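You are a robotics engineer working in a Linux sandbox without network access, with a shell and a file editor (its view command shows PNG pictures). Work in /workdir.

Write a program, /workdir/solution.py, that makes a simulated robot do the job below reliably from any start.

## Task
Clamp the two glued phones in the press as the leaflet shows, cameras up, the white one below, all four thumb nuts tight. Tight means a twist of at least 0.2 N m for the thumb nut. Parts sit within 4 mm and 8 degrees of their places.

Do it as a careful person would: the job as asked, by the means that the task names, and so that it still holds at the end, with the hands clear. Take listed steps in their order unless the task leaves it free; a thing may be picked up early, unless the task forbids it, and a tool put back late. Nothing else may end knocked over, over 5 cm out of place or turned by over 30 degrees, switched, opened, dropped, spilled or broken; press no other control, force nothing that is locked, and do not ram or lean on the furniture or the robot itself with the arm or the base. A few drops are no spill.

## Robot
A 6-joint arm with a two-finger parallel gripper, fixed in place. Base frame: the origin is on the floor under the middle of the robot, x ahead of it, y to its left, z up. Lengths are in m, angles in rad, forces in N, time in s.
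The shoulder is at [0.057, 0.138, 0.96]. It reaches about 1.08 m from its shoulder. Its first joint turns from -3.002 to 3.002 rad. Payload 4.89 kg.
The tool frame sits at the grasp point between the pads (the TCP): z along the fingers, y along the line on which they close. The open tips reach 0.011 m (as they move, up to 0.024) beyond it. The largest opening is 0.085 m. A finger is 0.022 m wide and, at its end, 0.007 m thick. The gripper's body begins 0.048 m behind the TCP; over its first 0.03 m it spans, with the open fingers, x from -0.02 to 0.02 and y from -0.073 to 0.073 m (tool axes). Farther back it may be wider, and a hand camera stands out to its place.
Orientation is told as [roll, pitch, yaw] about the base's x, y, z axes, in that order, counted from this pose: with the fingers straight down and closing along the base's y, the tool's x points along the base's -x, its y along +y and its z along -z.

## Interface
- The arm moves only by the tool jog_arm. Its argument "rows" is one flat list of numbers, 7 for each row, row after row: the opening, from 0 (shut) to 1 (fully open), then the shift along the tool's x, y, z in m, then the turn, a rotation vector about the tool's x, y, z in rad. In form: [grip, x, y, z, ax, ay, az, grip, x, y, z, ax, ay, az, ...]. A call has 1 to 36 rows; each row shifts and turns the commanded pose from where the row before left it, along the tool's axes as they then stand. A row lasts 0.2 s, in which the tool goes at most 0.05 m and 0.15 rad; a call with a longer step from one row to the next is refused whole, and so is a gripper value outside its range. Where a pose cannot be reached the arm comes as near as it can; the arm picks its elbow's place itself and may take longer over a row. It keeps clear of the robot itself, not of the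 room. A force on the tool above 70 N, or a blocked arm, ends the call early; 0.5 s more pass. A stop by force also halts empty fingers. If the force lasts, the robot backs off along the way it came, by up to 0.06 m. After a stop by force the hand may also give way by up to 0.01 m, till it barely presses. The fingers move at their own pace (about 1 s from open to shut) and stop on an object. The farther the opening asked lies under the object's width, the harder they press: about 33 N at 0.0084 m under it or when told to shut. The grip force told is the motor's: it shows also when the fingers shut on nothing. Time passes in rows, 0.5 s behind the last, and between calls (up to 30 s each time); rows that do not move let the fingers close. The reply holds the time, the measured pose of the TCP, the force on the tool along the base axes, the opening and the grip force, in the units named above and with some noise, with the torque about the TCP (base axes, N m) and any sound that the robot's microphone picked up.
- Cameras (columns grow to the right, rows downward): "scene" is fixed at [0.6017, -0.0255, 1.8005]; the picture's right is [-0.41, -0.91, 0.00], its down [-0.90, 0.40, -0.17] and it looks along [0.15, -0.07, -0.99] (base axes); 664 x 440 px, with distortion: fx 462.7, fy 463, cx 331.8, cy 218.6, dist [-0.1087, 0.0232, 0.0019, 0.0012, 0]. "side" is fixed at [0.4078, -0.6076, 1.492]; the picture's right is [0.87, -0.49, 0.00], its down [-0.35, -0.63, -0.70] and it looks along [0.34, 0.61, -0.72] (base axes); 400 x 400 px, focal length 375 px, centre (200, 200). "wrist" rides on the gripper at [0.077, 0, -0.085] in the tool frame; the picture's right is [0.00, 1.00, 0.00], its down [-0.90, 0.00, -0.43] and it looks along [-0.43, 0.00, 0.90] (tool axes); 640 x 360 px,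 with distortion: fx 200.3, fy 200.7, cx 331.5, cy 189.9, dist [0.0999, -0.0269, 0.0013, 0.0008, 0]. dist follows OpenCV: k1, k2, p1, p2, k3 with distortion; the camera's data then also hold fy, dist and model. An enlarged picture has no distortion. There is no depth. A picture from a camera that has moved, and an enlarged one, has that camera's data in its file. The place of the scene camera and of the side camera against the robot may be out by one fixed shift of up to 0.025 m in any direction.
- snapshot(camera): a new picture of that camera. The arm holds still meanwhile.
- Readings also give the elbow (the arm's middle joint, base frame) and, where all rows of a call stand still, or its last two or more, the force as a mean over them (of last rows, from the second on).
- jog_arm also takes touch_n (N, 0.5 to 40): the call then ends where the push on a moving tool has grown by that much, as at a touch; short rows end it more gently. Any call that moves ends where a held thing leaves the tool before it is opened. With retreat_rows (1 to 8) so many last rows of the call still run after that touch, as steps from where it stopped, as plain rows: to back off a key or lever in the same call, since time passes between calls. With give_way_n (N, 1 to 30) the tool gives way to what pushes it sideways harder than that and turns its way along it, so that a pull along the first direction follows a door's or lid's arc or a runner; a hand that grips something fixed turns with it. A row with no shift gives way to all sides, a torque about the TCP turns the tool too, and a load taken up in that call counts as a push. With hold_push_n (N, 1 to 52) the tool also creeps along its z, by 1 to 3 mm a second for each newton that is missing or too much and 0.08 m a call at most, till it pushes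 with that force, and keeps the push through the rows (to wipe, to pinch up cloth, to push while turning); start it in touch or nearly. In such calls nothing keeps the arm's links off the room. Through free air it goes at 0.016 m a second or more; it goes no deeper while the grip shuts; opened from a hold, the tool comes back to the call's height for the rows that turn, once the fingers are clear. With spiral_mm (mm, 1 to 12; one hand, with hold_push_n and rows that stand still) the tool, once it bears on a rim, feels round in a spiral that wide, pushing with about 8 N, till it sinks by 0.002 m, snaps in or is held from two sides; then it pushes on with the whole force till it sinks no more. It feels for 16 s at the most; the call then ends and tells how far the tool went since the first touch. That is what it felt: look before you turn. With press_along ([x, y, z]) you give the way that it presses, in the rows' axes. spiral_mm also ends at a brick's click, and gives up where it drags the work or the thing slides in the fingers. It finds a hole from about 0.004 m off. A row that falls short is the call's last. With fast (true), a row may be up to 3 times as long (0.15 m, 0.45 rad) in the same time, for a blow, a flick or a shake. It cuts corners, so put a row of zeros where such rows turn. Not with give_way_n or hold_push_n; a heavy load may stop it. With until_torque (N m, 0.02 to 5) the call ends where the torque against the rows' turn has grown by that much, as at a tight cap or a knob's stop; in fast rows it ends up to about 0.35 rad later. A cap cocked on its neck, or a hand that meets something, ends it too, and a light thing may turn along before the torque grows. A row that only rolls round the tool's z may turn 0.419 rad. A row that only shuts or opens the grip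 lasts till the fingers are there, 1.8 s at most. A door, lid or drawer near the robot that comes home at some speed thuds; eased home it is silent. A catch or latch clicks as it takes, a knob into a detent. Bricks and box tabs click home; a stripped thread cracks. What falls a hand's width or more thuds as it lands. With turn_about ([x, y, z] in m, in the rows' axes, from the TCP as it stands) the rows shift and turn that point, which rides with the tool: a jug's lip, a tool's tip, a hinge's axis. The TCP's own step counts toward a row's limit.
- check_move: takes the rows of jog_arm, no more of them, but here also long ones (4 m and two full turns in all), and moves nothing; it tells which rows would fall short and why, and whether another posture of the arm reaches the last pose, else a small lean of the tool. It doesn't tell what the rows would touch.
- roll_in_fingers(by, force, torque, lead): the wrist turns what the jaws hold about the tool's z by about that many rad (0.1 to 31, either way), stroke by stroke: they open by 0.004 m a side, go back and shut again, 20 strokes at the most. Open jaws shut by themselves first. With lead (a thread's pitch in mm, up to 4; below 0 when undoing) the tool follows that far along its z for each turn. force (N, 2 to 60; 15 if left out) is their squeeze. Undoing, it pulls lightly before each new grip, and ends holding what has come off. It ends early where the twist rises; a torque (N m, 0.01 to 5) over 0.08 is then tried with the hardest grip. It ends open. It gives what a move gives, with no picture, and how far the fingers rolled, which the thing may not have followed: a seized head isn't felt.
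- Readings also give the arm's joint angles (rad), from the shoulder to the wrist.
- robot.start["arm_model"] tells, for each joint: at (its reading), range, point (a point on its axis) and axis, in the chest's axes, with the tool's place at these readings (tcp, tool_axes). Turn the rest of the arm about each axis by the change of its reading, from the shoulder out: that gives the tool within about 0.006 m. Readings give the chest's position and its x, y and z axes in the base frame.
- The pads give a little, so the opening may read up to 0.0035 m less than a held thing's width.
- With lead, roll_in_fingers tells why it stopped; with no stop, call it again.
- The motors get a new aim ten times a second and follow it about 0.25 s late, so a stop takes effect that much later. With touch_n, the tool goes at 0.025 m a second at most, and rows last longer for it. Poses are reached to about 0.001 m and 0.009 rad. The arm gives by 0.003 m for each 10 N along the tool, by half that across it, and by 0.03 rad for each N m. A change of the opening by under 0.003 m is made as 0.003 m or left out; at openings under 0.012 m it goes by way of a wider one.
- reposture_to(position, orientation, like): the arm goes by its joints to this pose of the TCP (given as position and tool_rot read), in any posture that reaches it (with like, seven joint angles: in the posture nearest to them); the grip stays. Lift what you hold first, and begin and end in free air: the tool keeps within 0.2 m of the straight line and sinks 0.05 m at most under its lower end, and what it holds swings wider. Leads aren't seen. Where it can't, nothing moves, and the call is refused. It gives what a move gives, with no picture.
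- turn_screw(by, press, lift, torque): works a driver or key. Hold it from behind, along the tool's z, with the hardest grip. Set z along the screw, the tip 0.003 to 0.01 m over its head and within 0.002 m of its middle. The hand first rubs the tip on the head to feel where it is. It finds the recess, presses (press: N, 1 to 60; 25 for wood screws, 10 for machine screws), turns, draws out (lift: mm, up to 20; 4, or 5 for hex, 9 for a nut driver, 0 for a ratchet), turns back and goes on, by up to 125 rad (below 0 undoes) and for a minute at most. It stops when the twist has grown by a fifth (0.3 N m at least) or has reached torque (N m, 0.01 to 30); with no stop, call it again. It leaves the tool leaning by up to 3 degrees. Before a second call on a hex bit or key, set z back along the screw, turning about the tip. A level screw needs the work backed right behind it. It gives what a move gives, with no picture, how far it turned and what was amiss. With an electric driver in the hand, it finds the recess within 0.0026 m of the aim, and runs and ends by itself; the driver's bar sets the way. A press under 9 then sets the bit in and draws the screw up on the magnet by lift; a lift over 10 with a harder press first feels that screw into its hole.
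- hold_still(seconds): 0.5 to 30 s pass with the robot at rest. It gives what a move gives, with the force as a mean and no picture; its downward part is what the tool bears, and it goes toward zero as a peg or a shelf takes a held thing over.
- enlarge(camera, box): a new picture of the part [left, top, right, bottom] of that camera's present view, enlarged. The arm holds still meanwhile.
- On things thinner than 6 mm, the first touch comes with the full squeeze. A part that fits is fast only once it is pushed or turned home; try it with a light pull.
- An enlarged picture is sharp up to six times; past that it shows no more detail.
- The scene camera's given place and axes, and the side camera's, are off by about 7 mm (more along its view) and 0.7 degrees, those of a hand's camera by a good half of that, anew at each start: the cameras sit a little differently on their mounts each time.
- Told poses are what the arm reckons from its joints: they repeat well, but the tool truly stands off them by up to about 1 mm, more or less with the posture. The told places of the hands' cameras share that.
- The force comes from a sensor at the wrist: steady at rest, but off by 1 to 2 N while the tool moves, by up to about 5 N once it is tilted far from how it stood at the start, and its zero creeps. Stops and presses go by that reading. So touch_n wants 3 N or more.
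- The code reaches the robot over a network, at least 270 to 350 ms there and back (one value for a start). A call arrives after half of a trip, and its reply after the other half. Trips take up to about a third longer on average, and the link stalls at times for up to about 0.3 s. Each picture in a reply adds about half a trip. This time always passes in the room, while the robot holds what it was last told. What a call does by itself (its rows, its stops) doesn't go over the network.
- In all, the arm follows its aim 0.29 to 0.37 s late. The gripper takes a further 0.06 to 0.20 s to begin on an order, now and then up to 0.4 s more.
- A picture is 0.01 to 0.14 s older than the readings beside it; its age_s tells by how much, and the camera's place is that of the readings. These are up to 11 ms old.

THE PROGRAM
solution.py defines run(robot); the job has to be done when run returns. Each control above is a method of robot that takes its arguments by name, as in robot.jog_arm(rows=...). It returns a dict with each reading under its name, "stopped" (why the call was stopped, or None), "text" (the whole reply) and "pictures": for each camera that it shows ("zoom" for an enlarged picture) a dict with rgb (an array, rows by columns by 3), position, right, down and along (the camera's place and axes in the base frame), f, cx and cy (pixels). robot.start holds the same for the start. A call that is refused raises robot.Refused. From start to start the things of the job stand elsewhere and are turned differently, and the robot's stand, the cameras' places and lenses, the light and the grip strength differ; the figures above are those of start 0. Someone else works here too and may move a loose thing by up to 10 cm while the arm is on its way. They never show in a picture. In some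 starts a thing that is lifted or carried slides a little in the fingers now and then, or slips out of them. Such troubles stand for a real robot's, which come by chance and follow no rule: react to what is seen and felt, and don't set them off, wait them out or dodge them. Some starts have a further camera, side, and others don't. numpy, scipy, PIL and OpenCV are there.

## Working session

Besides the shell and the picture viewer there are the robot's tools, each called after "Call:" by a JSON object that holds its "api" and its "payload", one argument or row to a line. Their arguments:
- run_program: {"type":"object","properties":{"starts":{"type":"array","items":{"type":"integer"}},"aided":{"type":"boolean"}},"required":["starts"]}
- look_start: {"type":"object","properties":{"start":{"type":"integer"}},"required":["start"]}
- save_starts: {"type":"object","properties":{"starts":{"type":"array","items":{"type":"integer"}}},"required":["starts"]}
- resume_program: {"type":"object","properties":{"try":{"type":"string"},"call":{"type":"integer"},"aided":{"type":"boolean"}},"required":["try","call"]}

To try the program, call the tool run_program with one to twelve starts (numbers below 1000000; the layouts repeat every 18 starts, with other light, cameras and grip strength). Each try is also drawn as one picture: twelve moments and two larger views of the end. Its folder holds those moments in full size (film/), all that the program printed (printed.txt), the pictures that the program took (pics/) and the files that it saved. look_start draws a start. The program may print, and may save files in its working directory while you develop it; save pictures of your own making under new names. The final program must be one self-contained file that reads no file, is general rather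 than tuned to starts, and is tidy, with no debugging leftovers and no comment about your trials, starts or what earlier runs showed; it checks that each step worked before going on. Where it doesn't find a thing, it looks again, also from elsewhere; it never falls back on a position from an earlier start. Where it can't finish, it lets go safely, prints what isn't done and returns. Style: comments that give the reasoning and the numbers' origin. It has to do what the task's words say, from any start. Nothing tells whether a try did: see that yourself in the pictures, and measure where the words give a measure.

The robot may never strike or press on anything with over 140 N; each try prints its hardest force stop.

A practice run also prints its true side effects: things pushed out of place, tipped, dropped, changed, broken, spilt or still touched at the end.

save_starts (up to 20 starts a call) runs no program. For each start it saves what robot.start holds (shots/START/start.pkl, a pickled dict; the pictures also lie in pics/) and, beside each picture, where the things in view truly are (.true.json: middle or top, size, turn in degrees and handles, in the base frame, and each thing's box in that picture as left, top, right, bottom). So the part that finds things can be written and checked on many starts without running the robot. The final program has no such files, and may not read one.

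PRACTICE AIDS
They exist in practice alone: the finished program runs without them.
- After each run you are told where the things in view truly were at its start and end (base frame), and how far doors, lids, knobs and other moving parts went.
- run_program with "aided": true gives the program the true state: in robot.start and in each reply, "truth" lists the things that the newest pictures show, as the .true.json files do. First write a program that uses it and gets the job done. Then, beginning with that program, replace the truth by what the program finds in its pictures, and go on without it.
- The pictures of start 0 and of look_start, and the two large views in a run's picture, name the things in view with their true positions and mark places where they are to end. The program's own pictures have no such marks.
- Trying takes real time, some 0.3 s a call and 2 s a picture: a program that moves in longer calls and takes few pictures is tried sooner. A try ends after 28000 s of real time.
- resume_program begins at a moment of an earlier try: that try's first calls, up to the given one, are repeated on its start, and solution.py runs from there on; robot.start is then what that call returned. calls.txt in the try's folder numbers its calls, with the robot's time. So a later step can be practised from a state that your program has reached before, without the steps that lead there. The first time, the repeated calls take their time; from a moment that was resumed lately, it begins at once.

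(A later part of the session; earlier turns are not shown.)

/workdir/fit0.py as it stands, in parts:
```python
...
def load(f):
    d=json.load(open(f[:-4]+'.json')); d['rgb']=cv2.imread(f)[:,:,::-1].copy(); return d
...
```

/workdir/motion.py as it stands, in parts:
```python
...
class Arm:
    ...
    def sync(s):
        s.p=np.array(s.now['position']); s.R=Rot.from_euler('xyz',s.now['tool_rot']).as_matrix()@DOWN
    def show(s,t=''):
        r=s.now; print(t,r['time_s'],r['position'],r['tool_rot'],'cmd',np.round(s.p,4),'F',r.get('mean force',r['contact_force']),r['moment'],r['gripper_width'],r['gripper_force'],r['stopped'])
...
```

View /workdir/v/a.png

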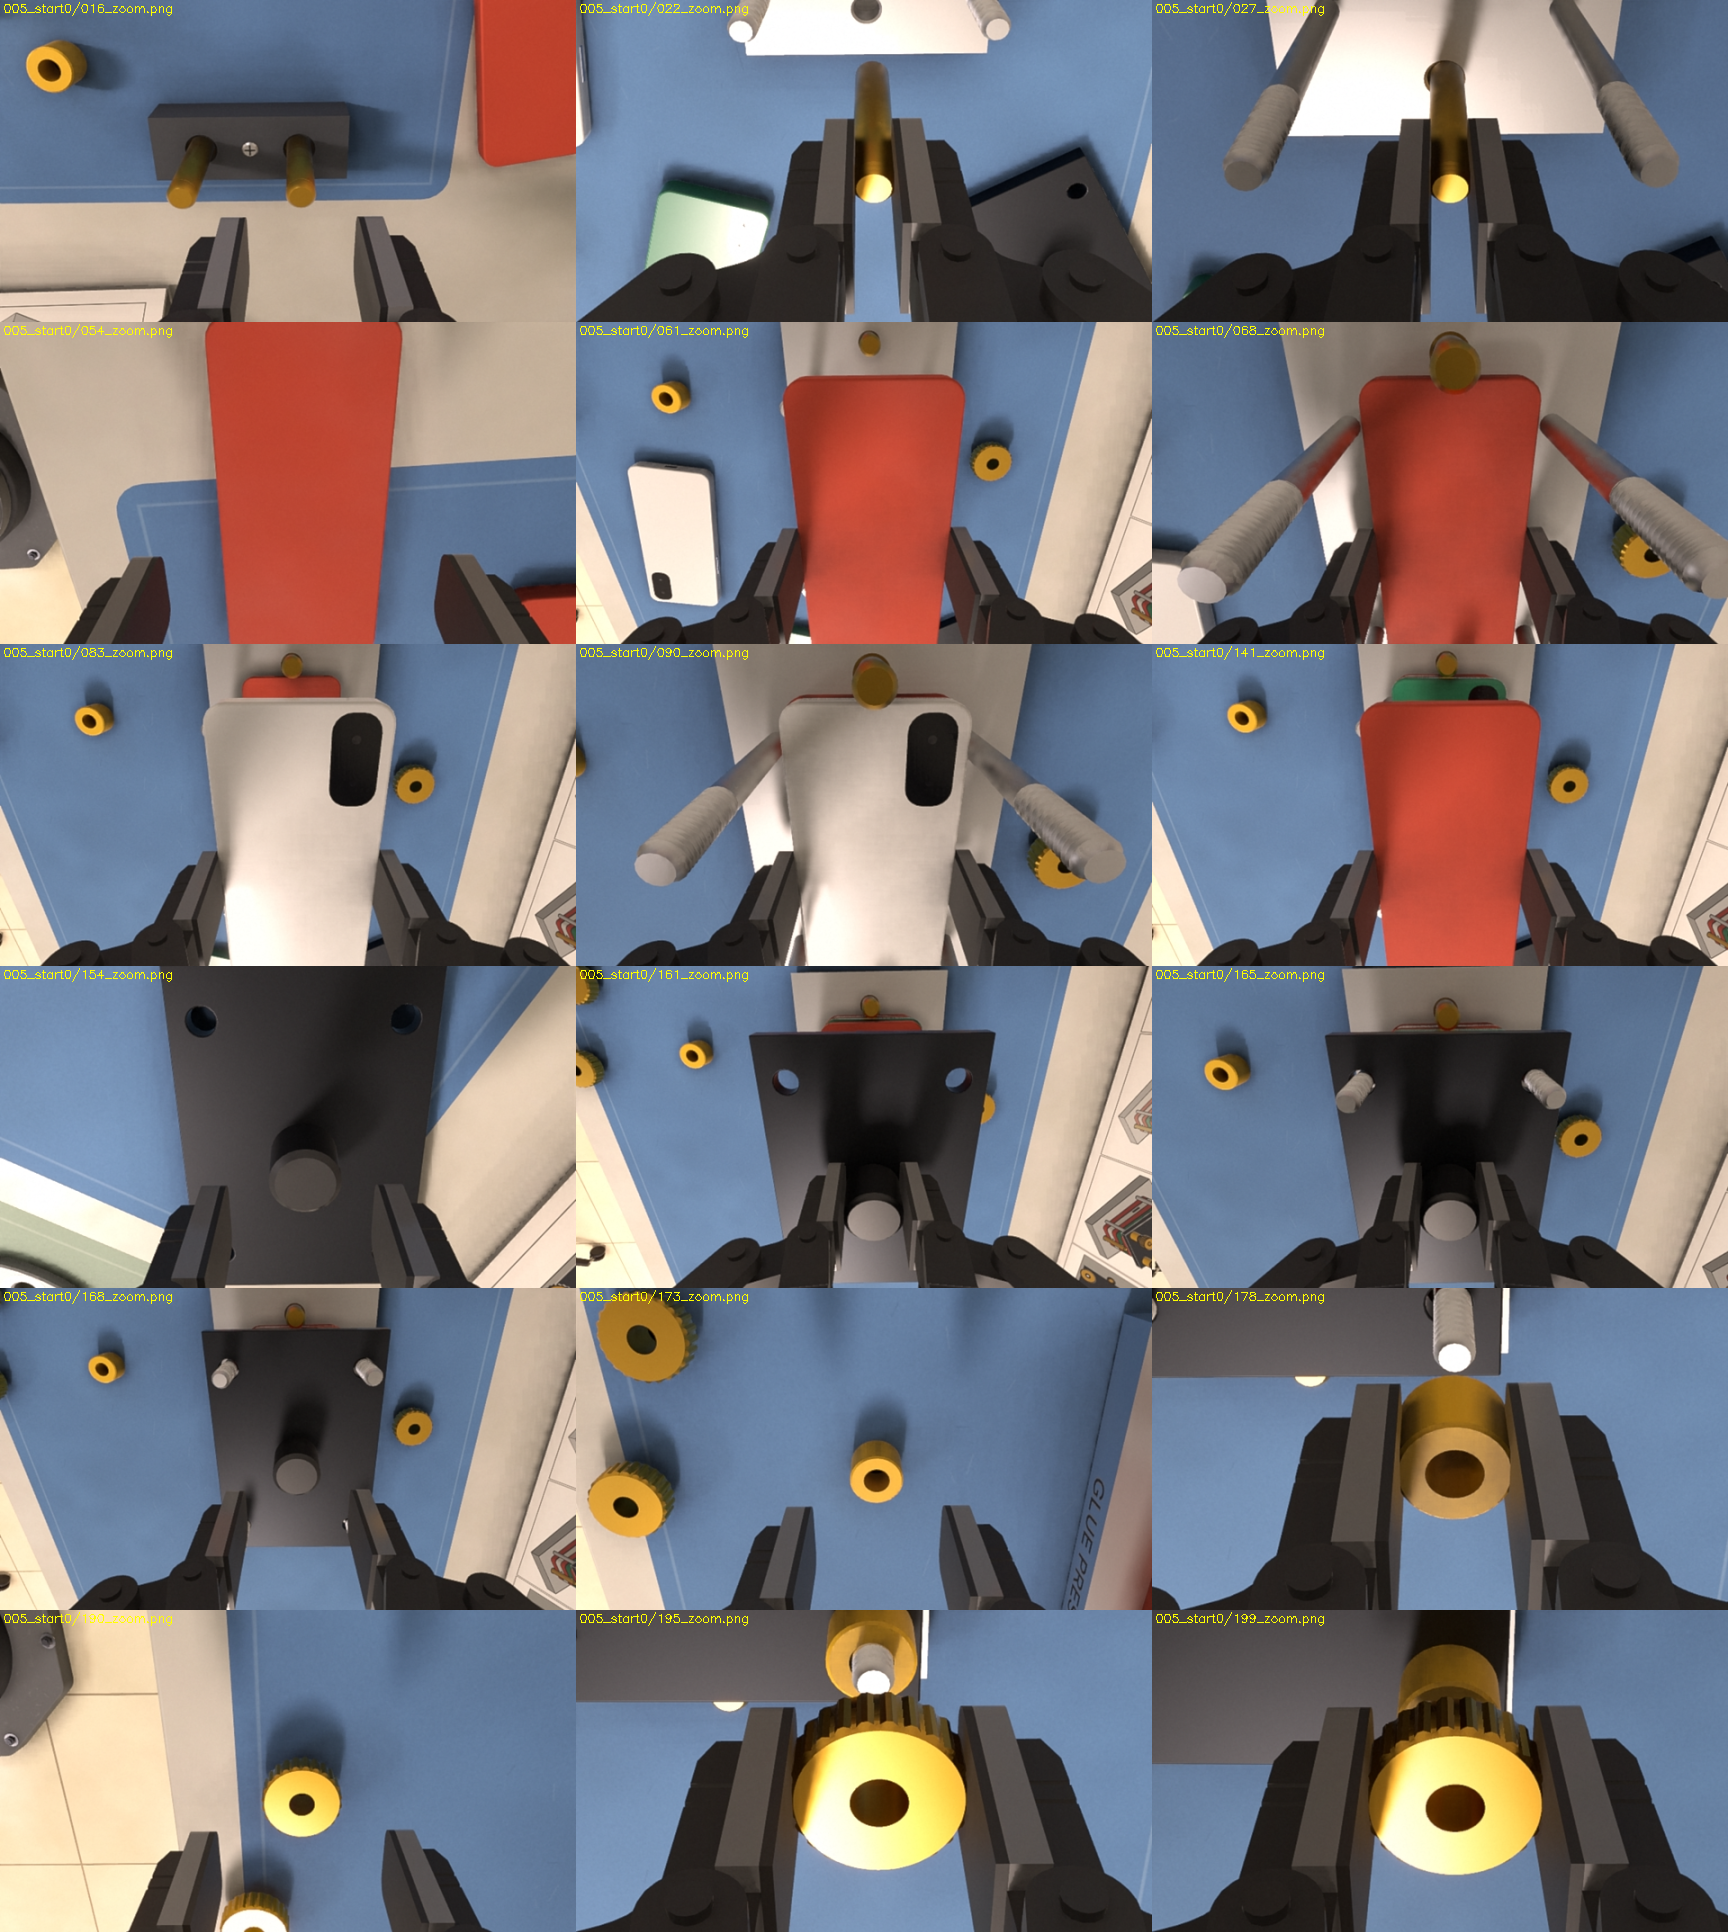

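Call:
{"api": "resume_program", "payload": {
  "try": "005_start0",
  "call": 165,
  "aided": true
}}

```text
start 0: the program ran to its end; ended at 510 s after 10 calls; force stops 0; side effects: none; picture: runs/006_start0/film.png
truly, at the start (base frame, m): silicone pad middle [0.687, 0.254, 0.734], turned 86.0 degrees; glued phone middle [0.688, -0.105, 0.735], turned 82.0 degrees; silicone pad middle [0.792, 0.148, 0.734], turned -90.0 degrees; glued phone middle [0.746, -0.265, 0.735], turned -107.0 degrees; silicone pad middle [0.893, 0.294, 0.734], turned 10.0 degrees; press plate middle [0.94, -0.259, 0.746], turned -59.0 degrees; stop pin middle [0.945, 0.195, 0.761], turned -90.0 degrees; stop pin middle [0.945, 0.155, 0.761], turned -90.0 degrees; buffer sleeve middle [1.078, 0.204, 0.737], turned 178.0 degrees; buffer sleeve middle [0.623, -0.308, 0.737], turned -13.0 degrees; buffer sleeve middle [0.913, 0.099, 0.737], turned -9.0 degrees; buffer sleeve middle [0.712, 0.008, 0.737], turned -59.0 degrees; thumb nut middle [0.643, 0.057, 0.737], turned -98.0 degrees; thumb nut middle [0.625, 0.0, 0.737], turned 107.0 degrees; thumb nut middle [0.925, -0.037, 0.737], turned 130.0 degrees; thumb nut middle [0.661, -0.242, 0.737], turned -171.0 degrees
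truly, at the end (base frame, m): silicone pad middle [0.84, -0.029, 0.752], turned 90.0 degrees; glued phone middle [0.84, -0.028, 0.761], turned -90.0 degrees; silicone pad middle [0.84, -0.028, 0.77], turned -90.0 degrees; glued phone middle [0.841, -0.028, 0.779], turned -90.0 degrees; silicone pad middle [0.841, -0.029, 0.788], turned -89.0 degrees; press plate middle [0.84, -0.029, 0.808], turned -90.0 degrees; stop pin middle [0.84, -0.1, 0.763], turned 178.0 degrees; stop pin middle [0.84, 0.041, 0.763], turned 177.0 degrees; buffer sleeve middle [1.078, 0.204, 0.737], turned 178.0 degrees; buffer sleeve middle [0.623, -0.308, 0.737], turned -13.0 degrees; buffer sleeve middle [0.913, 0.099, 0.737], turned -9.0 degrees; buffer sleeve middle [0.874, -0.077, 0.805], turned -62.0 degrees; thumb nut middle [0.874, -0.077, 0.82], turned -168.0 degrees; thumb nut middle [0.625, 0.0, 0.737], turned 107.0 degrees; thumb nut middle [0.925, -0.037, 0.737], turned 130.0 degrees; thumb nut middle [0.661, -0.242, 0.737], turned -171.0 degrees
roll 355.2 [0.8741, -0.0768, 0.8439] [-0.003, -0.003, -1.59] cmd [ 0.8741 -0.0768  0.8439] F [0.59, 0.43, 0.06] [-0.06, 0.06, 0.01] 0.0393 0.0 None
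    ['mean force: [0.59, 0.43, 0.06]', 'fingers rolled: 6.301', 'strokes: 3'] ['stopped', 'text', 'time_s', 'position', 'tool_rot', 'contact_force', 'mean force', 'moment', 'gripper_width', 'gripper_force', 'joint angles', 'elbow', 'chest position', 'chest axes', 'fingers rolled', 'strokes', 'truth', 'pictures']
47.6762580871582
roll 419.6 [0.874, -0.0778, 0.8408] [-0.012, -0.005, -2.806] cmd [ 0.874  -0.0778  0.8408] F [0.97, 0.33, 0.12] [0.03, 0.13, -0.01] 0.0389 0.1 None
    ['mean force: [0.97, 0.33, 0.12]', 'fingers rolled: 16.93', 'strokes: 6'] ['stopped', 'text', 'time_s', 'position', 'tool_rot', 'contact_force', 'mean force', 'moment', 'gripper_width', 'gripper_force', 'joint angles', 'elbow', 'chest position', 'chest axes', 'fingers rolled', 'strokes', 'truth', 'pictures']
99.0126383304596
roll 491.1 [0.8738, -0.0772, 0.8382] [0.003, 0.021, -0.958] cmd [ 0.8738 -0.0772  0.8382] F [0.73, 0.54, -0.13] [-0.05, 0.11, 0.0] 0.0372 0.1 None
    ['mean force: [0.73, 0.54, -0.13]', 'fingers rolled: 13.858', 'strokes: 7'] ['stopped', 'text', 'time_s', 'position', 'tool_rot', 'contact_force', 'mean force', 'moment', 'gripper_width', 'gripper_force', 'joint angles', 'elbow', 'chest position', 'chest axes', 'fingers rolled', 'strokes', 'truth', 'pictures']
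141.30551671981812
roll 507.4 [0.8742, -0.0776, 0.8377] [0.002, 0.022, -1.014] cmd [ 0.8742 -0.0776  0.8377] F [0.42, 0.33, -0.13] [-0.05, 0.02, 0.0] 0.0393 0.0 the twist at the wrist rose to the torque asked for
    ['mean force: [0.42, 0.33, -0.13]', 'fingers rolled: 0.89', 'strokes: 2', 'stopped: the twist at the wrist rose to the torque asked for'] ['stopped', 'text', 'time_s', 'position', 'tool_rot', 'contact_force', 'mean force', 'moment', 'gripper_width', 'gripper_force', 'joint angles', 'elbow', 'chest position', 'chest axes', 'fingers rolled', 'strokes', 'truth', 'pictures']
47.167580366134644
```

```bash
cd /workdir
cat motion.py > solution.py; cat >> solution.py <<'E'
def run(robot):
    a=Arm(robot); a.w=0
    def roll(by,g,lead=0,step=.41,**kw):
        n=int(np.ceil(abs(by)/step))
        t=time.time()
        a.now=robot.jog_arm(rows=[g,0,0,lead*by/n/6.283,0,0,by/n]*n,**kw); a.sync(); a.show('roll j6=%.3f %.0fs'%(a.now['joint angles'][-1],time.time()-t))
    def grip(g):
        t=time.time()
        a.now=robot.jog_arm(rows=[g,0,0,0,0,0,0]); a.show('grip %.0fs'%(time.time()-t))
    j=lambda:a.now['joint angles'][-1]
    for i in range(10):
        roll(2.9-j(),0,.00125,until_torque=.12)
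        st=a.now['stopped']
        if st and 'torque' in st: break
        grip(.036/.085); roll(-2.9-j(),.036/.085); grip(0)
    a.now=robot.hold_still(seconds=.5); a.show('hold')
    grip(.036/.085); roll(-2.0-j(),.036/.085); grip(0)
    for i in range(22):
        a.now=robot.jog_arm(rows=[0,0,0,0,0,0,.03]*2+[0]*21); a.show('j6=%.3f'%j())
        if a.now['stopped']: break
    grip(.5)
    a.now=robot.jog_arm(rows=[.5,0,0,-.04,0,0,0])
E
```

```text
(no output)
```

Call:
{"api": "resume_program", "payload": {
  "try": "005_start0",
  "call": 165
}}

```text
start 0: the program ran to its end; ended at 456 s after 57 calls; force stops 0; side effects: none; picture: runs/007_start0/film.png
truly, at the start (base frame, m): silicone pad middle [0.687, 0.254, 0.734], turned 86.0 degrees; glued phone middle [0.688, -0.105, 0.735], turned 82.0 degrees; silicone pad middle [0.792, 0.148, 0.734], turned -90.0 degrees; glued phone middle [0.746, -0.265, 0.735], turned -107.0 degrees; silicone pad middle [0.893, 0.294, 0.734], turned 10.0 degrees; press plate middle [0.94, -0.259, 0.746], turned -59.0 degrees; stop pin middle [0.945, 0.195, 0.761], turned -90.0 degrees; stop pin middle [0.945, 0.155, 0.761], turned -90.0 degrees; buffer sleeve middle [1.078, 0.204, 0.737], turned 178.0 degrees; buffer sleeve middle [0.623, -0.308, 0.737], turned -13.0 degrees; buffer sleeve middle [0.913, 0.099, 0.737], turned -9.0 degrees; buffer sleeve middle [0.712, 0.008, 0.737], turned -59.0 degrees; thumb nut middle [0.643, 0.057, 0.737], turned -98.0 degrees; thumb nut middle [0.625, 0.0, 0.737], turned 107.0 degrees; thumb nut middle [0.925, -0.037, 0.737], turned 130.0 degrees; thumb nut middle [0.661, -0.242, 0.737], turned -171.0 degrees
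truly, at the end (base frame, m): silicone pad middle [0.839, -0.029, 0.752], turned 90.0 degrees; glued phone middle [0.84, -0.028, 0.761], turned -90.0 degrees; silicone pad middle [0.84, -0.028, 0.77], turned -89.0 degrees; press plate middle [0.84, -0.029, 0.808], turned -90.0 degrees; stop pin middle [0.84, -0.1, 0.763], turned 178.0 degrees; stop pin middle [0.84, 0.041, 0.763], turned 177.0 degrees; buffer sleeve middle [1.078, 0.204, 0.737], turned 178.0 degrees; buffer sleeve middle [0.623, -0.308, 0.737], turned -13.0 degrees; buffer sleeve middle [0.913, 0.099, 0.737], turned -9.0 degrees; buffer sleeve middle [0.874, -0.077, 0.806], turned -64.0 degrees; thumb nut middle [0.874, -0.077, 0.82], turned -135.0 degrees; thumb nut middle [0.625, 0.0, 0.737], turned 107.0 degrees; thumb nut middle [0.925, -0.037, 0.737], turned 130.0 degrees; thumb nut middle [0.661, -0.242, 0.737], turned -171.0 degrees; press base middle [0.84, -0.029, 0.776], turned -90.0 degrees; press leaflet middle [1.129, -0.08, 0.863], turned -89.0 degrees
.8364] F [0.08, 0.57, 0.49] [-0.07, 0.05, 0.09] 0.0269 33.0 None
j6=-1.522 426.4 [0.8737, -0.0778, 0.8365] [-0.002, 0.003, 1.262] cmd [ 0.8738 -0.0778  0.8364] F [0.39, 0.64, 0.24] [-0.11, 0.04, 0.11] 0.0269 32.5 None
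j6=-1.464 428.3 [0.8737, -0.0778, 0.8365] [-0.002, 0.003, 1.206] cmd [ 0.8738 -0.0778  0.8364] F [0.0, 0.2, 0.15] [-0.03, 0.04, 0.11] 0.0269 32.5 None
j6=-1.401 430.3 [0.8737, -0.0778, 0.8365] [-0.002, 0.004, 1.141] cmd [ 0.8738 -0.0778  0.8364] F [0.0, 0.63, 0.32] [-0.11, 0.05, 0.09] 0.0269 32.4 None
j6=-1.339 432.2 [0.8737, -0.0778, 0.8364] [-0.002, 0.004, 1.081] cmd [ 0.8738 -0.0778  0.8364] F [0.48, 0.48, 0.3] [-0.08, 0.11, 0.1] 0.0269 32.6 None
j6=-1.281 434.2 [0.8737, -0.0778, 0.8364] [-0.003, 0.004, 1.023] cmd [ 0.8738 -0.0778  0.8364] F [0.12, 0.32, 0.15] [-0.1, 0.08, 0.11] 0.0269 32.8 None
j6=-1.223 436.1 [0.8737, -0.0778, 0.8364] [-0.004, 0.004, 0.965] cmd [ 0.8738 -0.0778  0.8364] F [0.13, 0.4, 0.23] [-0.09, 0.02, 0.1] 0.0269 32.8 None
j6=-1.162 438.1 [0.8736, -0.0777, 0.8364] [-0.005, 0.005, 0.904] cmd [ 0.8738 -0.0778  0.8364] F [0.17, 0.54, 0.24] [-0.13, 0.04, 0.12] 0.0269 32.7 None
j6=-1.098 440.0 [0.8736, -0.0777, 0.8364] [-0.007, 0.006, 0.841] cmd [ 0.8738 -0.0778  0.8364] F [0.2, 0.55, 0.34] [-0.06, 0.02, 0.1] 0.0269 32.5 None
j6=-1.044 441.9 [0.8736, -0.0777, 0.8364] [-0.007, 0.005, 0.785] cmd [ 0.8738 -0.0778  0.8364] F [0.39, 0.57, 0.44] [-0.11, 0.12, 0.11] 0.0269 32.8 None
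j6=-0.983 443.9 [0.8736, -0.0778, 0.8364] [-0.005, -0.002, 0.723] cmd [ 0.8738 -0.0778  0.8364] F [0.62, 0.91, 0.2] [-0.14, 0.06, 0.09] 0.0265 32.9 None
j6=-0.920 445.8 [0.8735, -0.0778, 0.8364] [-0.005, -0.002, 0.66] cmd [ 0.8738 -0.0778  0.8364] F [0.26, 0.41, 0.38] [-0.05, 0.06, 0.1] 0.0265 33.4 None
j6=-0.860 447.8 [0.8735, -0.0778, 0.8364] [-0.004, -0.002, 0.602] cmd [ 0.8738 -0.0778  0.8364] F [0.32, 0.06, 0.36] [0.0, 0.05, 0.01] 0.026 32.4 None
j6=-0.798 449.7 [0.8735, -0.0778, 0.8364] [-0.003, -0.002, 0.539] cmd [ 0.8738 -0.0778  0.8364] F [0.23, 0.48, 0.41] [-0.04, 0.01, -0.04] 0.0256 32.6 None
j6=-0.744 451.6 [0.8735, -0.0778, 0.8364] [-0.002, -0.002, 0.484] cmd [ 0.8738 -0.0778  0.8364] F [0.58, 0.55, -0.04] [-0.02, 0.1, 0.07] 0.0252 32.7 None
j6=-0.681 453.6 [0.8735, -0.0778, 0.8364] [-0.002, 0.0, 0.421] cmd [ 0.8738 -0.0778  0.8364] F [0.84, 0.53, 0.61] [-0.13, 0.15, 0.08] 0.0252 32.7 None
grip 3s 455.1 [0.8735, -0.0778, 0.8364] [-0.002, -0.002, 0.421] cmd [ 0.8738 -0.0778  0.8364] F [0.91, 0.48, 0.45] [-0.11, 0.09, -0.02] 0.0428 0.1 None
```

```bash
cd /workdir; sed 's/cmd \[[^]]*\]//' runs/007*/printed.txt | cut -c1-170 | grep -v '^grip' | head -24
```

```text
roll j6=2.894 6s 328.3 [0.8739, -0.0776, 0.8453] [0.002, 0.005, 3.129]  F [-0.3, -0.4, -0.7] [0.03, 0.07, 0.03] 0.0265 33.1 None
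roll j6=-2.908 4s 333.8 [0.874, -0.0773, 0.8455] [-0.002, 0.002, 2.648]  F [0.5, 0.2, -0.3] [-0.03, 0.08, 0.01] 0.0359 0.0 None
roll j6=2.899 10s 339.3 [0.8737, -0.0777, 0.844] [0.0, -0.002, 3.126]  F [-0.8, -2.1, 0.5] [-0.04, 0.1, 0.02] 0.0252 33.1 None
roll j6=-2.902 2s 344.8 [0.8738, -0.0774, 0.8439] [0.002, 0.004, 2.644]  F [0.3, 0.2, 0.6] [-0.03, 0.02, -0.01] 0.0359 0.1 None
roll j6=2.896 10s 350.5 [0.8739, -0.0778, 0.8427] [0.0, -0.001, 3.129]  F [0.1, 0.2, -0.4] [-0.06, 0.02, 0.03] 0.0269 33.6 None
roll j6=-2.897 3s 356.0 [0.8739, -0.0771, 0.843] [0.003, 0.003, 2.639]  F [0.7, 0.5, 0.3] [-0.07, 0.09, -0.01] 0.0367 0.0 None
roll j6=2.906 12s 362.3 [0.8739, -0.0777, 0.8415] [0.0, -0.002, 3.117]  F [0.2, 0.9, 3.1] [-0.13, 0.01, 0.02] 0.026 32.8 None
roll j6=-2.896 4s 367.9 [0.8743, -0.0774, 0.8408] [0.0, 0.004, 2.637]  F [0.1, -0.1, 0.0] [0.02, 0.01, 0.0] 0.0357 0.1 None
roll j6=2.906 10s 373.8 [0.8732, -0.0775, 0.8398] [0.002, -0.002, 3.119]  F [-4.6, -1.4, 1.0] [-0.02, 0.04, 0.01] 0.0252 32.7 None
roll j6=-2.909 2s 379.5 [0.8743, -0.0774, 0.8395] [0.002, -0.002, 2.651]  F [0.2, 0.3, 0.2] [-0.03, 0.01, 0.01] 0.0359 0.1 None
roll j6=2.904 8s 385.4 [0.8741, -0.0775, 0.8386] [-0.002, 0.0, 3.119]  F [0.2, 0.3, 2.2] [-0.02, 0.03, 0.04] 0.0269 33.3 None
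roll j6=-2.901 3s 390.7 [0.8741, -0.0775, 0.838] [0.002, 0.001, 2.643]  F [0.7, 0.2, -0.3] [-0.03, 0.09, 0.01] 0.0367 0.0 None
roll j6=2.901 12s 396.2 [0.874, -0.0778, 0.8371] [0.0, 0.0, 3.123]  F [1.2, 0.3, 2.7] [-0.07, 0.15, 0.07] 0.026 33.1 None
roll j6=-2.908 3s 401.7 [0.8741, -0.0774, 0.8367] [-0.002, 0.005, 2.648]  F [0.7, 0.4, 0.0] [-0.06, 0.1, 0.02] 0.0363 0.0 None
roll j6=-1.705 4s 405.3 [0.8738, -0.0778, 0.8364] [0.0, 0.002, 1.447]  F [0.9, -0.3, 0.4] [0.03, 0.1, -0.06] 0.0248 32.7 stopped in row 4: the torque grew by the amount a
hold 406.6 [0.8738, -0.0778, 0.8364] [-0.002, 0.002, 1.451]  F [-0.06, 0.52, 0.29] [-0.07, 0.0, 0.01] 0.0248 32.7 None
roll j6=-2.000 1s 409.3 [0.8738, -0.0778, 0.8364] [-0.002, 0.002, 1.74]  F [0.7, 0.6, 0.0] [-0.08, 0.1, 0.01] 0.0359 0.1 None
j6=-1.941 412.8 [0.8738, -0.0778, 0.8365] [-0.002, 0.002, 1.681]  F [0.64, 0.51, 0.19] [-0.13, 0.04, 0.01] 0.0269 32.6 None
j6=-1.881 414.7 [0.8738, -0.0778, 0.8365] [-0.002, 0.004, 1.623]  F [0.17, 0.58, 0.63] [-0.07, 0.08, 0.08] 0.0269 33.5 None
j6=-1.824 416.7 [0.8738, -0.0778, 0.8365] [-0.002, 0.004, 1.564]  F [0.0, 0.26, 0.35] [-0.06, 0.02, 0.05] 0.0269 32.6 None
j6=-1.759 418.6 [0.8738, -0.0778, 0.8365] [0.0, 0.003, 1.501]  F [0.89, 0.48, 0.31] [-0.1, 0.12, 0.07] 0.0269 33.0 None
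j6=-1.702 420.6 [0.8738, -0.0778, 0.8365] [-0.002, 0.003, 1.443]  F [0.21, 0.47, 0.5] [-0.1, -0.03, 0.02] 0.0269 32.9 None
j6=-1.639 422.5 [0.8738, -0.0778, 0.8365] [-0.002, 0.003, 1.381]  F [0.52, 0.39, 0.22] [-0.05, 0.1, 0.07] 0.0269 32.5 None
j6=-1.583 424.4 [0.8738, -0.0778, 0.8365] [-0.002, 0.003, 1.324]  F [0.08, 0.57, 0.49] [-0.07, 0.05, 0.09] 0.0269 33.0 None
```

```bash
cd /workdir
sed -n 18,26p runs/007*/calls.txt
cat motion.py > solution.py; cat >> solution.py <<'E'
def run(robot):
    a=Arm(robot); a.w=0
    def nut():
        r=robot.snapshot(camera='wrist')
        t=r.get('truth') or robot.hold_still(seconds=.5)['truth']
        return [(x['yaw'],x['centre'][2]) for x in t if ('nut' in x['name'] and x['centre'][2]>.8) or 'plate' in x['name']]
    print(nut())
    for T in (.12,.2,.25,.3,.3,.35,.4,.5,.6,.8,1.0):
        r=robot.roll_in_fingers(by=2,force=30,torque=T,lead=1.25)
        print(T,r['time_s'],r['fingers rolled'],r['strokes'],r['stopped'],r['gripper_width'],r['position'],nut(),[k for k in r if 'sound' in k or 'hear' in k], 'crack' in r['text'])
E
```

```text
18 36.7 s jog_arm
19 39.4 s jog_arm
20 40.7 s hold_still
21 41.0 s enlarge
22 42.8 s jog_arm
23 44.3 s jog_arm
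24 45.6 s jog_arm
25 49.5 s jog_arm
26 51.0 s jog_arm
```

Call:
{"api": "resume_program", "payload": {
  "try": "007_start0",
  "call": 195,
  "aided": true
}}

```text
start 0: the program ran to its end; ended at 590 s after 23 calls; force stops 0; side effects: none; picture: runs/008_start0/film.png
truly, at the start (base frame, m): silicone pad middle [0.687, 0.254, 0.734], turned 86.0 degrees; glued phone middle [0.688, -0.105, 0.735], turned 82.0 degrees; silicone pad middle [0.792, 0.148, 0.734], turned -90.0 degrees; glued phone middle [0.746, -0.265, 0.735], turned -107.0 degrees; silicone pad middle [0.893, 0.294, 0.734], turned 10.0 degrees; press plate middle [0.94, -0.259, 0.746], turned -59.0 degrees; stop pin middle [0.945, 0.195, 0.761], turned -90.0 degrees; stop pin middle [0.945, 0.155, 0.761], turned -90.0 degrees; buffer sleeve middle [1.078, 0.204, 0.737], turned 178.0 degrees; buffer sleeve middle [0.623, -0.308, 0.737], turned -13.0 degrees; buffer sleeve middle [0.913, 0.099, 0.737], turned -9.0 degrees; buffer sleeve middle [0.712, 0.008, 0.737], turned -59.0 degrees; thumb nut middle [0.643, 0.057, 0.737], turned -98.0 degrees; thumb nut middle [0.625, 0.0, 0.737], turned 107.0 degrees; thumb nut middle [0.925, -0.037, 0.737], turned 130.0 degrees; thumb nut middle [0.661, -0.242, 0.737], turned -171.0 degrees
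truly, at the end (base frame, m): silicone pad middle [0.839, -0.028, 0.752], turned 90.0 degrees; glued phone middle [0.84, -0.028, 0.761], turned -90.0 degrees; silicone pad middle [0.84, -0.028, 0.77], turned -89.0 degrees; press plate middle [0.839, -0.029, 0.808], turned -90.0 degrees; stop pin middle [0.84, -0.1, 0.763], turned 178.0 degrees; stop pin middle [0.84, 0.041, 0.763], turned 176.0 degrees; buffer sleeve middle [1.078, 0.204, 0.737], turned 178.0 degrees; buffer sleeve middle [0.623, -0.308, 0.737], turned -13.0 degrees; buffer sleeve middle [0.913, 0.099, 0.737], turned -9.0 degrees; buffer sleeve middle [0.874, -0.077, 0.805], turned -61.0 degrees; thumb nut middle [0.874, -0.077, 0.82], turned 174.0 degrees; thumb nut middle [0.625, 0.0, 0.737], turned 107.0 degrees; thumb nut middle [0.925, -0.037, 0.737], turned 130.0 degrees; thumb nut middle [0.661, -0.242, 0.737], turned -171.0 degrees; press base middle [0.84, -0.029, 0.776], turned -90.0 degrees; press leaflet middle [1.129, -0.08, 0.863], turned -89.0 degrees
[(-90.0, 0.808), (-76.0, 0.82)]
0.12 419.9 0.017 2 the twist at the wrist rose to the torque asked for 0.038 [0.8741, -0.0778, 0.8365] [(-90.0, 0.808), (-81.0, 0.82)] [] False
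0.2 437.6 1.326 3 the twist at the wrist rose to the torque asked for 0.038 [0.8741, -0.0776, 0.8363] [(-90.0, 0.808), (175.0, 0.82)] [] False
0.25 451.3 0.017 2 the twist at the wrist rose to the torque asked for 0.038 [0.8741, -0.0776, 0.8364] [(-90.0, 0.808), (175.0, 0.82)] [] False
0.3 464.7 0.017 2 the twist at the wrist rose to the torque asked for 0.038 [0.8741, -0.0776, 0.8365] [(-90.0, 0.808), (175.0, 0.82)] [] False
0.3 477.8 0.0 2 the twist at the wrist rose to the torque asked for 0.038 [0.874, -0.0776, 0.8365] [(-90.0, 0.808), (175.0, 0.82)] [] False
0.35 491.0 0.0 2 the twist at the wrist rose to the torque asked for 0.038 [0.8741, -0.0776, 0.8365] [(-90.0, 0.808), (175.0, 0.82)] [] False
0.4 504.5 0.0 2 the twist at the wrist rose to the torque asked for 0.038 [0.8742, -0.0776, 0.8366] [(-90.0, 0.808), (175.0, 0.82)] [] False
0.5 514.4 2.007 2 None 0.0376 [0.8746, -0.0775, 0.8361] [(-90.0, 0.808), (175.0, 0.82)] [] False
0.6 539.3 2.007 2 None 0.0397 [0.8744, -0.0776, 0.8359] [(-90.0, 0.808), (174.0, 0.82)] [] False
0.8 564.3 2.007 3 None 0.0399 [0.874, -0.0778, 0.8357] [(-90.0, 0.808), (175.0, 0.82)] [] False
1.0 589.5 2.007 3 None 0.0399 [0.8739, -0.078, 0.836] [(-90.0, 0.808), (174.0, 0.82)] [] False
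```

```bash
cd /workdir
cat > t2.py <<'E'
import json,cv2,numpy as np,collections,glob
S=collections.defaultdict(list)
for d in glob.glob('shots/*'):
  for cam in('scene','wrist'):
    im=cv2.imread(f'{d}/pics/000_{cam}.png')[:,:,::-1].astype(float)
    T=json.load(open(f'{d}/pics/000_{cam}.true.json'))['things']
    k=0
    for t in T:
        l,tp,r,b=t['box'];n=t['name'].split()[-1]
        if n=='phone': k+=1;n+=str(k)
        p=im[max(tp,0):b+1,max(l,0):r+1]
        if p.size<30: continue
        if n in('nut','sleeve','pin'):
            q=p.reshape(-1,3);s=q[:,0]-q[:,2];c=np.median(q[s>=np.percentile(s,80)],0)
        else:
            h,w=p.shape[:2];c=np.median(p[h*3//8:h*5//8+1,w*3//8:w*5//8+1].reshape(-1,3),0)
        S[cam,n].append(c)
    q=im.reshape(-1,3);m=(q[:,2]>1.35*q[:,0])&(q[:,2]>1.22*q[:,1])&(q[:,2]>50);S[cam,'mat'].append(np.median(q[m],0))
for k in sorted(S):
    c=np.array(S[k])+1;f=np.c_[c.max(1),np.log(c[:,0]/c[:,1]),np.log(c[:,1]/c[:,2])]
    print(k,len(c),np.median(c,0),*[np.round(np.percentile(f[:,i],[3,15,50,85,97]),2) for i in range(3)])
E
python3 t2.py; grep -l 'leaflet' shots/*/pics/*.true.json | head -3
```

```text
Traceback (most recent call last):
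  File "/workdir/t2.py", line 9, in <module>
    l,tp,r,b=t['box'];n=t['name'].split()[-1]
             ~^^^^^^^
KeyError: 'box'
```

```bash
cd /workdir; python3 - <<'E'
s=open('t2.py').read()
s=s.replace("        l,tp,r,b=t['box'];n=t['name'].split()[-1]\n        if n=='phone': k+=1;n+=str(k)\n","        n=t['name'].split()[-1]\n        if n=='phone': k+=1;n+=str(k)\n        if 'box' not in t: continue\n        l,tp,r,b=t['box']\n")
open('t2.py','w').write(s)
E
python3 t2.py
```

```text
('scene', 'mat') 18 [ 60.  83. 113.] [ 96.02 102.1  113.   126.6  141.92] [-0.38 -0.35 -0.33 -0.3  -0.28] [-0.35 -0.34 -0.31 -0.28 -0.25]
('scene', 'nut') 72 [102.75  80.    30.25] [ 82.    86.65 102.75 123.   153.09] [0.19 0.21 0.24 0.27 0.29] [0.84 0.88 0.97 1.08 1.14]
('scene', 'pad') 54 [126.   47.5  34.5] [102.54 115.   126.   151.25 160.64] [0.93 0.95 0.98 1.02 1.04] [0.25 0.27 0.31 0.36 0.44]
('scene', 'phone1') 18 [177.  177.5 177. ] [ 93.81 159.55 178.   199.   222.37] [-0.04 -0.02  0.    0.03  0.04] [-0.01 -0.01  0.02  0.06  0.08]
('scene', 'phone2') 18 [44. 97. 72.] [ 85.    87.65  97.   111.8  125.37] [-0.89 -0.85 -0.77 -0.7  -0.62] [0.23 0.25 0.28 0.34 0.37]
('scene', 'pin') 36 [63.75 51.   27.5 ] [42.88 56.   63.75 86.75 90.42] [0.06 0.14 0.2  0.39 0.52] [0.49 0.52 0.62 0.76 0.87]
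('scene', 'plate') 18 [26.5  27.75 28.  ] [21.   24.1  28.   32.9  40.47] [-0.11 -0.1  -0.05 -0.01  0.  ] [-0.12 -0.09 -0.06 -0.03  0.04]
('scene', 'sleeve') 72 [144.   118.25  54.  ] [116.13 127.3  144.   164.05 185.35] [0.15 0.17 0.2  0.23 0.25] [0.59 0.63 0.75 0.96 1.06]
('wrist', 'mat') 18 [ 63.  86. 114.] [ 94.24 107.   114.   124.8  133.45] [-0.35 -0.33 -0.3  -0.28 -0.24] [-0.35 -0.33 -0.29 -0.26 -0.24]
('wrist', 'nut') 68 [109.5   84.75  31.  ] [ 84.02  91.   109.5  137.7  190.97] [0.21 0.24 0.26 0.29 0.31] [0.82 0.92 1.01 1.09 1.14]
('wrist', 'pad') 53 [129.  48.  35.] [ 94.12 116.8  129.   148.   161.76] [0.9  0.97 1.01 1.04 1.08] [0.26 0.29 0.33 0.38 0.43]
('wrist', 'phone1') 17 [181. 178. 170.] [152.92 170.3  181.   207.6  211.08] [-0.01  0.01  0.02  0.05  0.07] [0.   0.01 0.04 0.08 0.08]
('wrist', 'phone2') 18 [54.   99.5  76.25] [ 88.53  92.65 102.   116.35 124.  ] [-0.81 -0.76 -0.61 -0.47 -0.34] [-0.04  0.25  0.27  0.33  0.35]
('wrist', 'pin') 26 [82.5  65.25 38.  ] [ 70.12  72.88  82.5  109.62 116.25] [0.19 0.19 0.23 0.3  0.34] [0.41 0.52 0.6  0.81 0.88]
('wrist', 'plate') 18 [22.  22.  23.5] [17.53 19.55 23.5  35.35 99.88] [-0.08 -0.01  0.    0.04  0.07] [-0.09 -0.05  0.    0.04  0.08]
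('wrist', 'sleeve') 59 [143.  111.   39.5] [ 98.48 114.2  143.   159.6  177.86] [0.19 0.21 0.25 0.28 0.3 ] [0.74 0.85 0.99 1.22 1.43]
```

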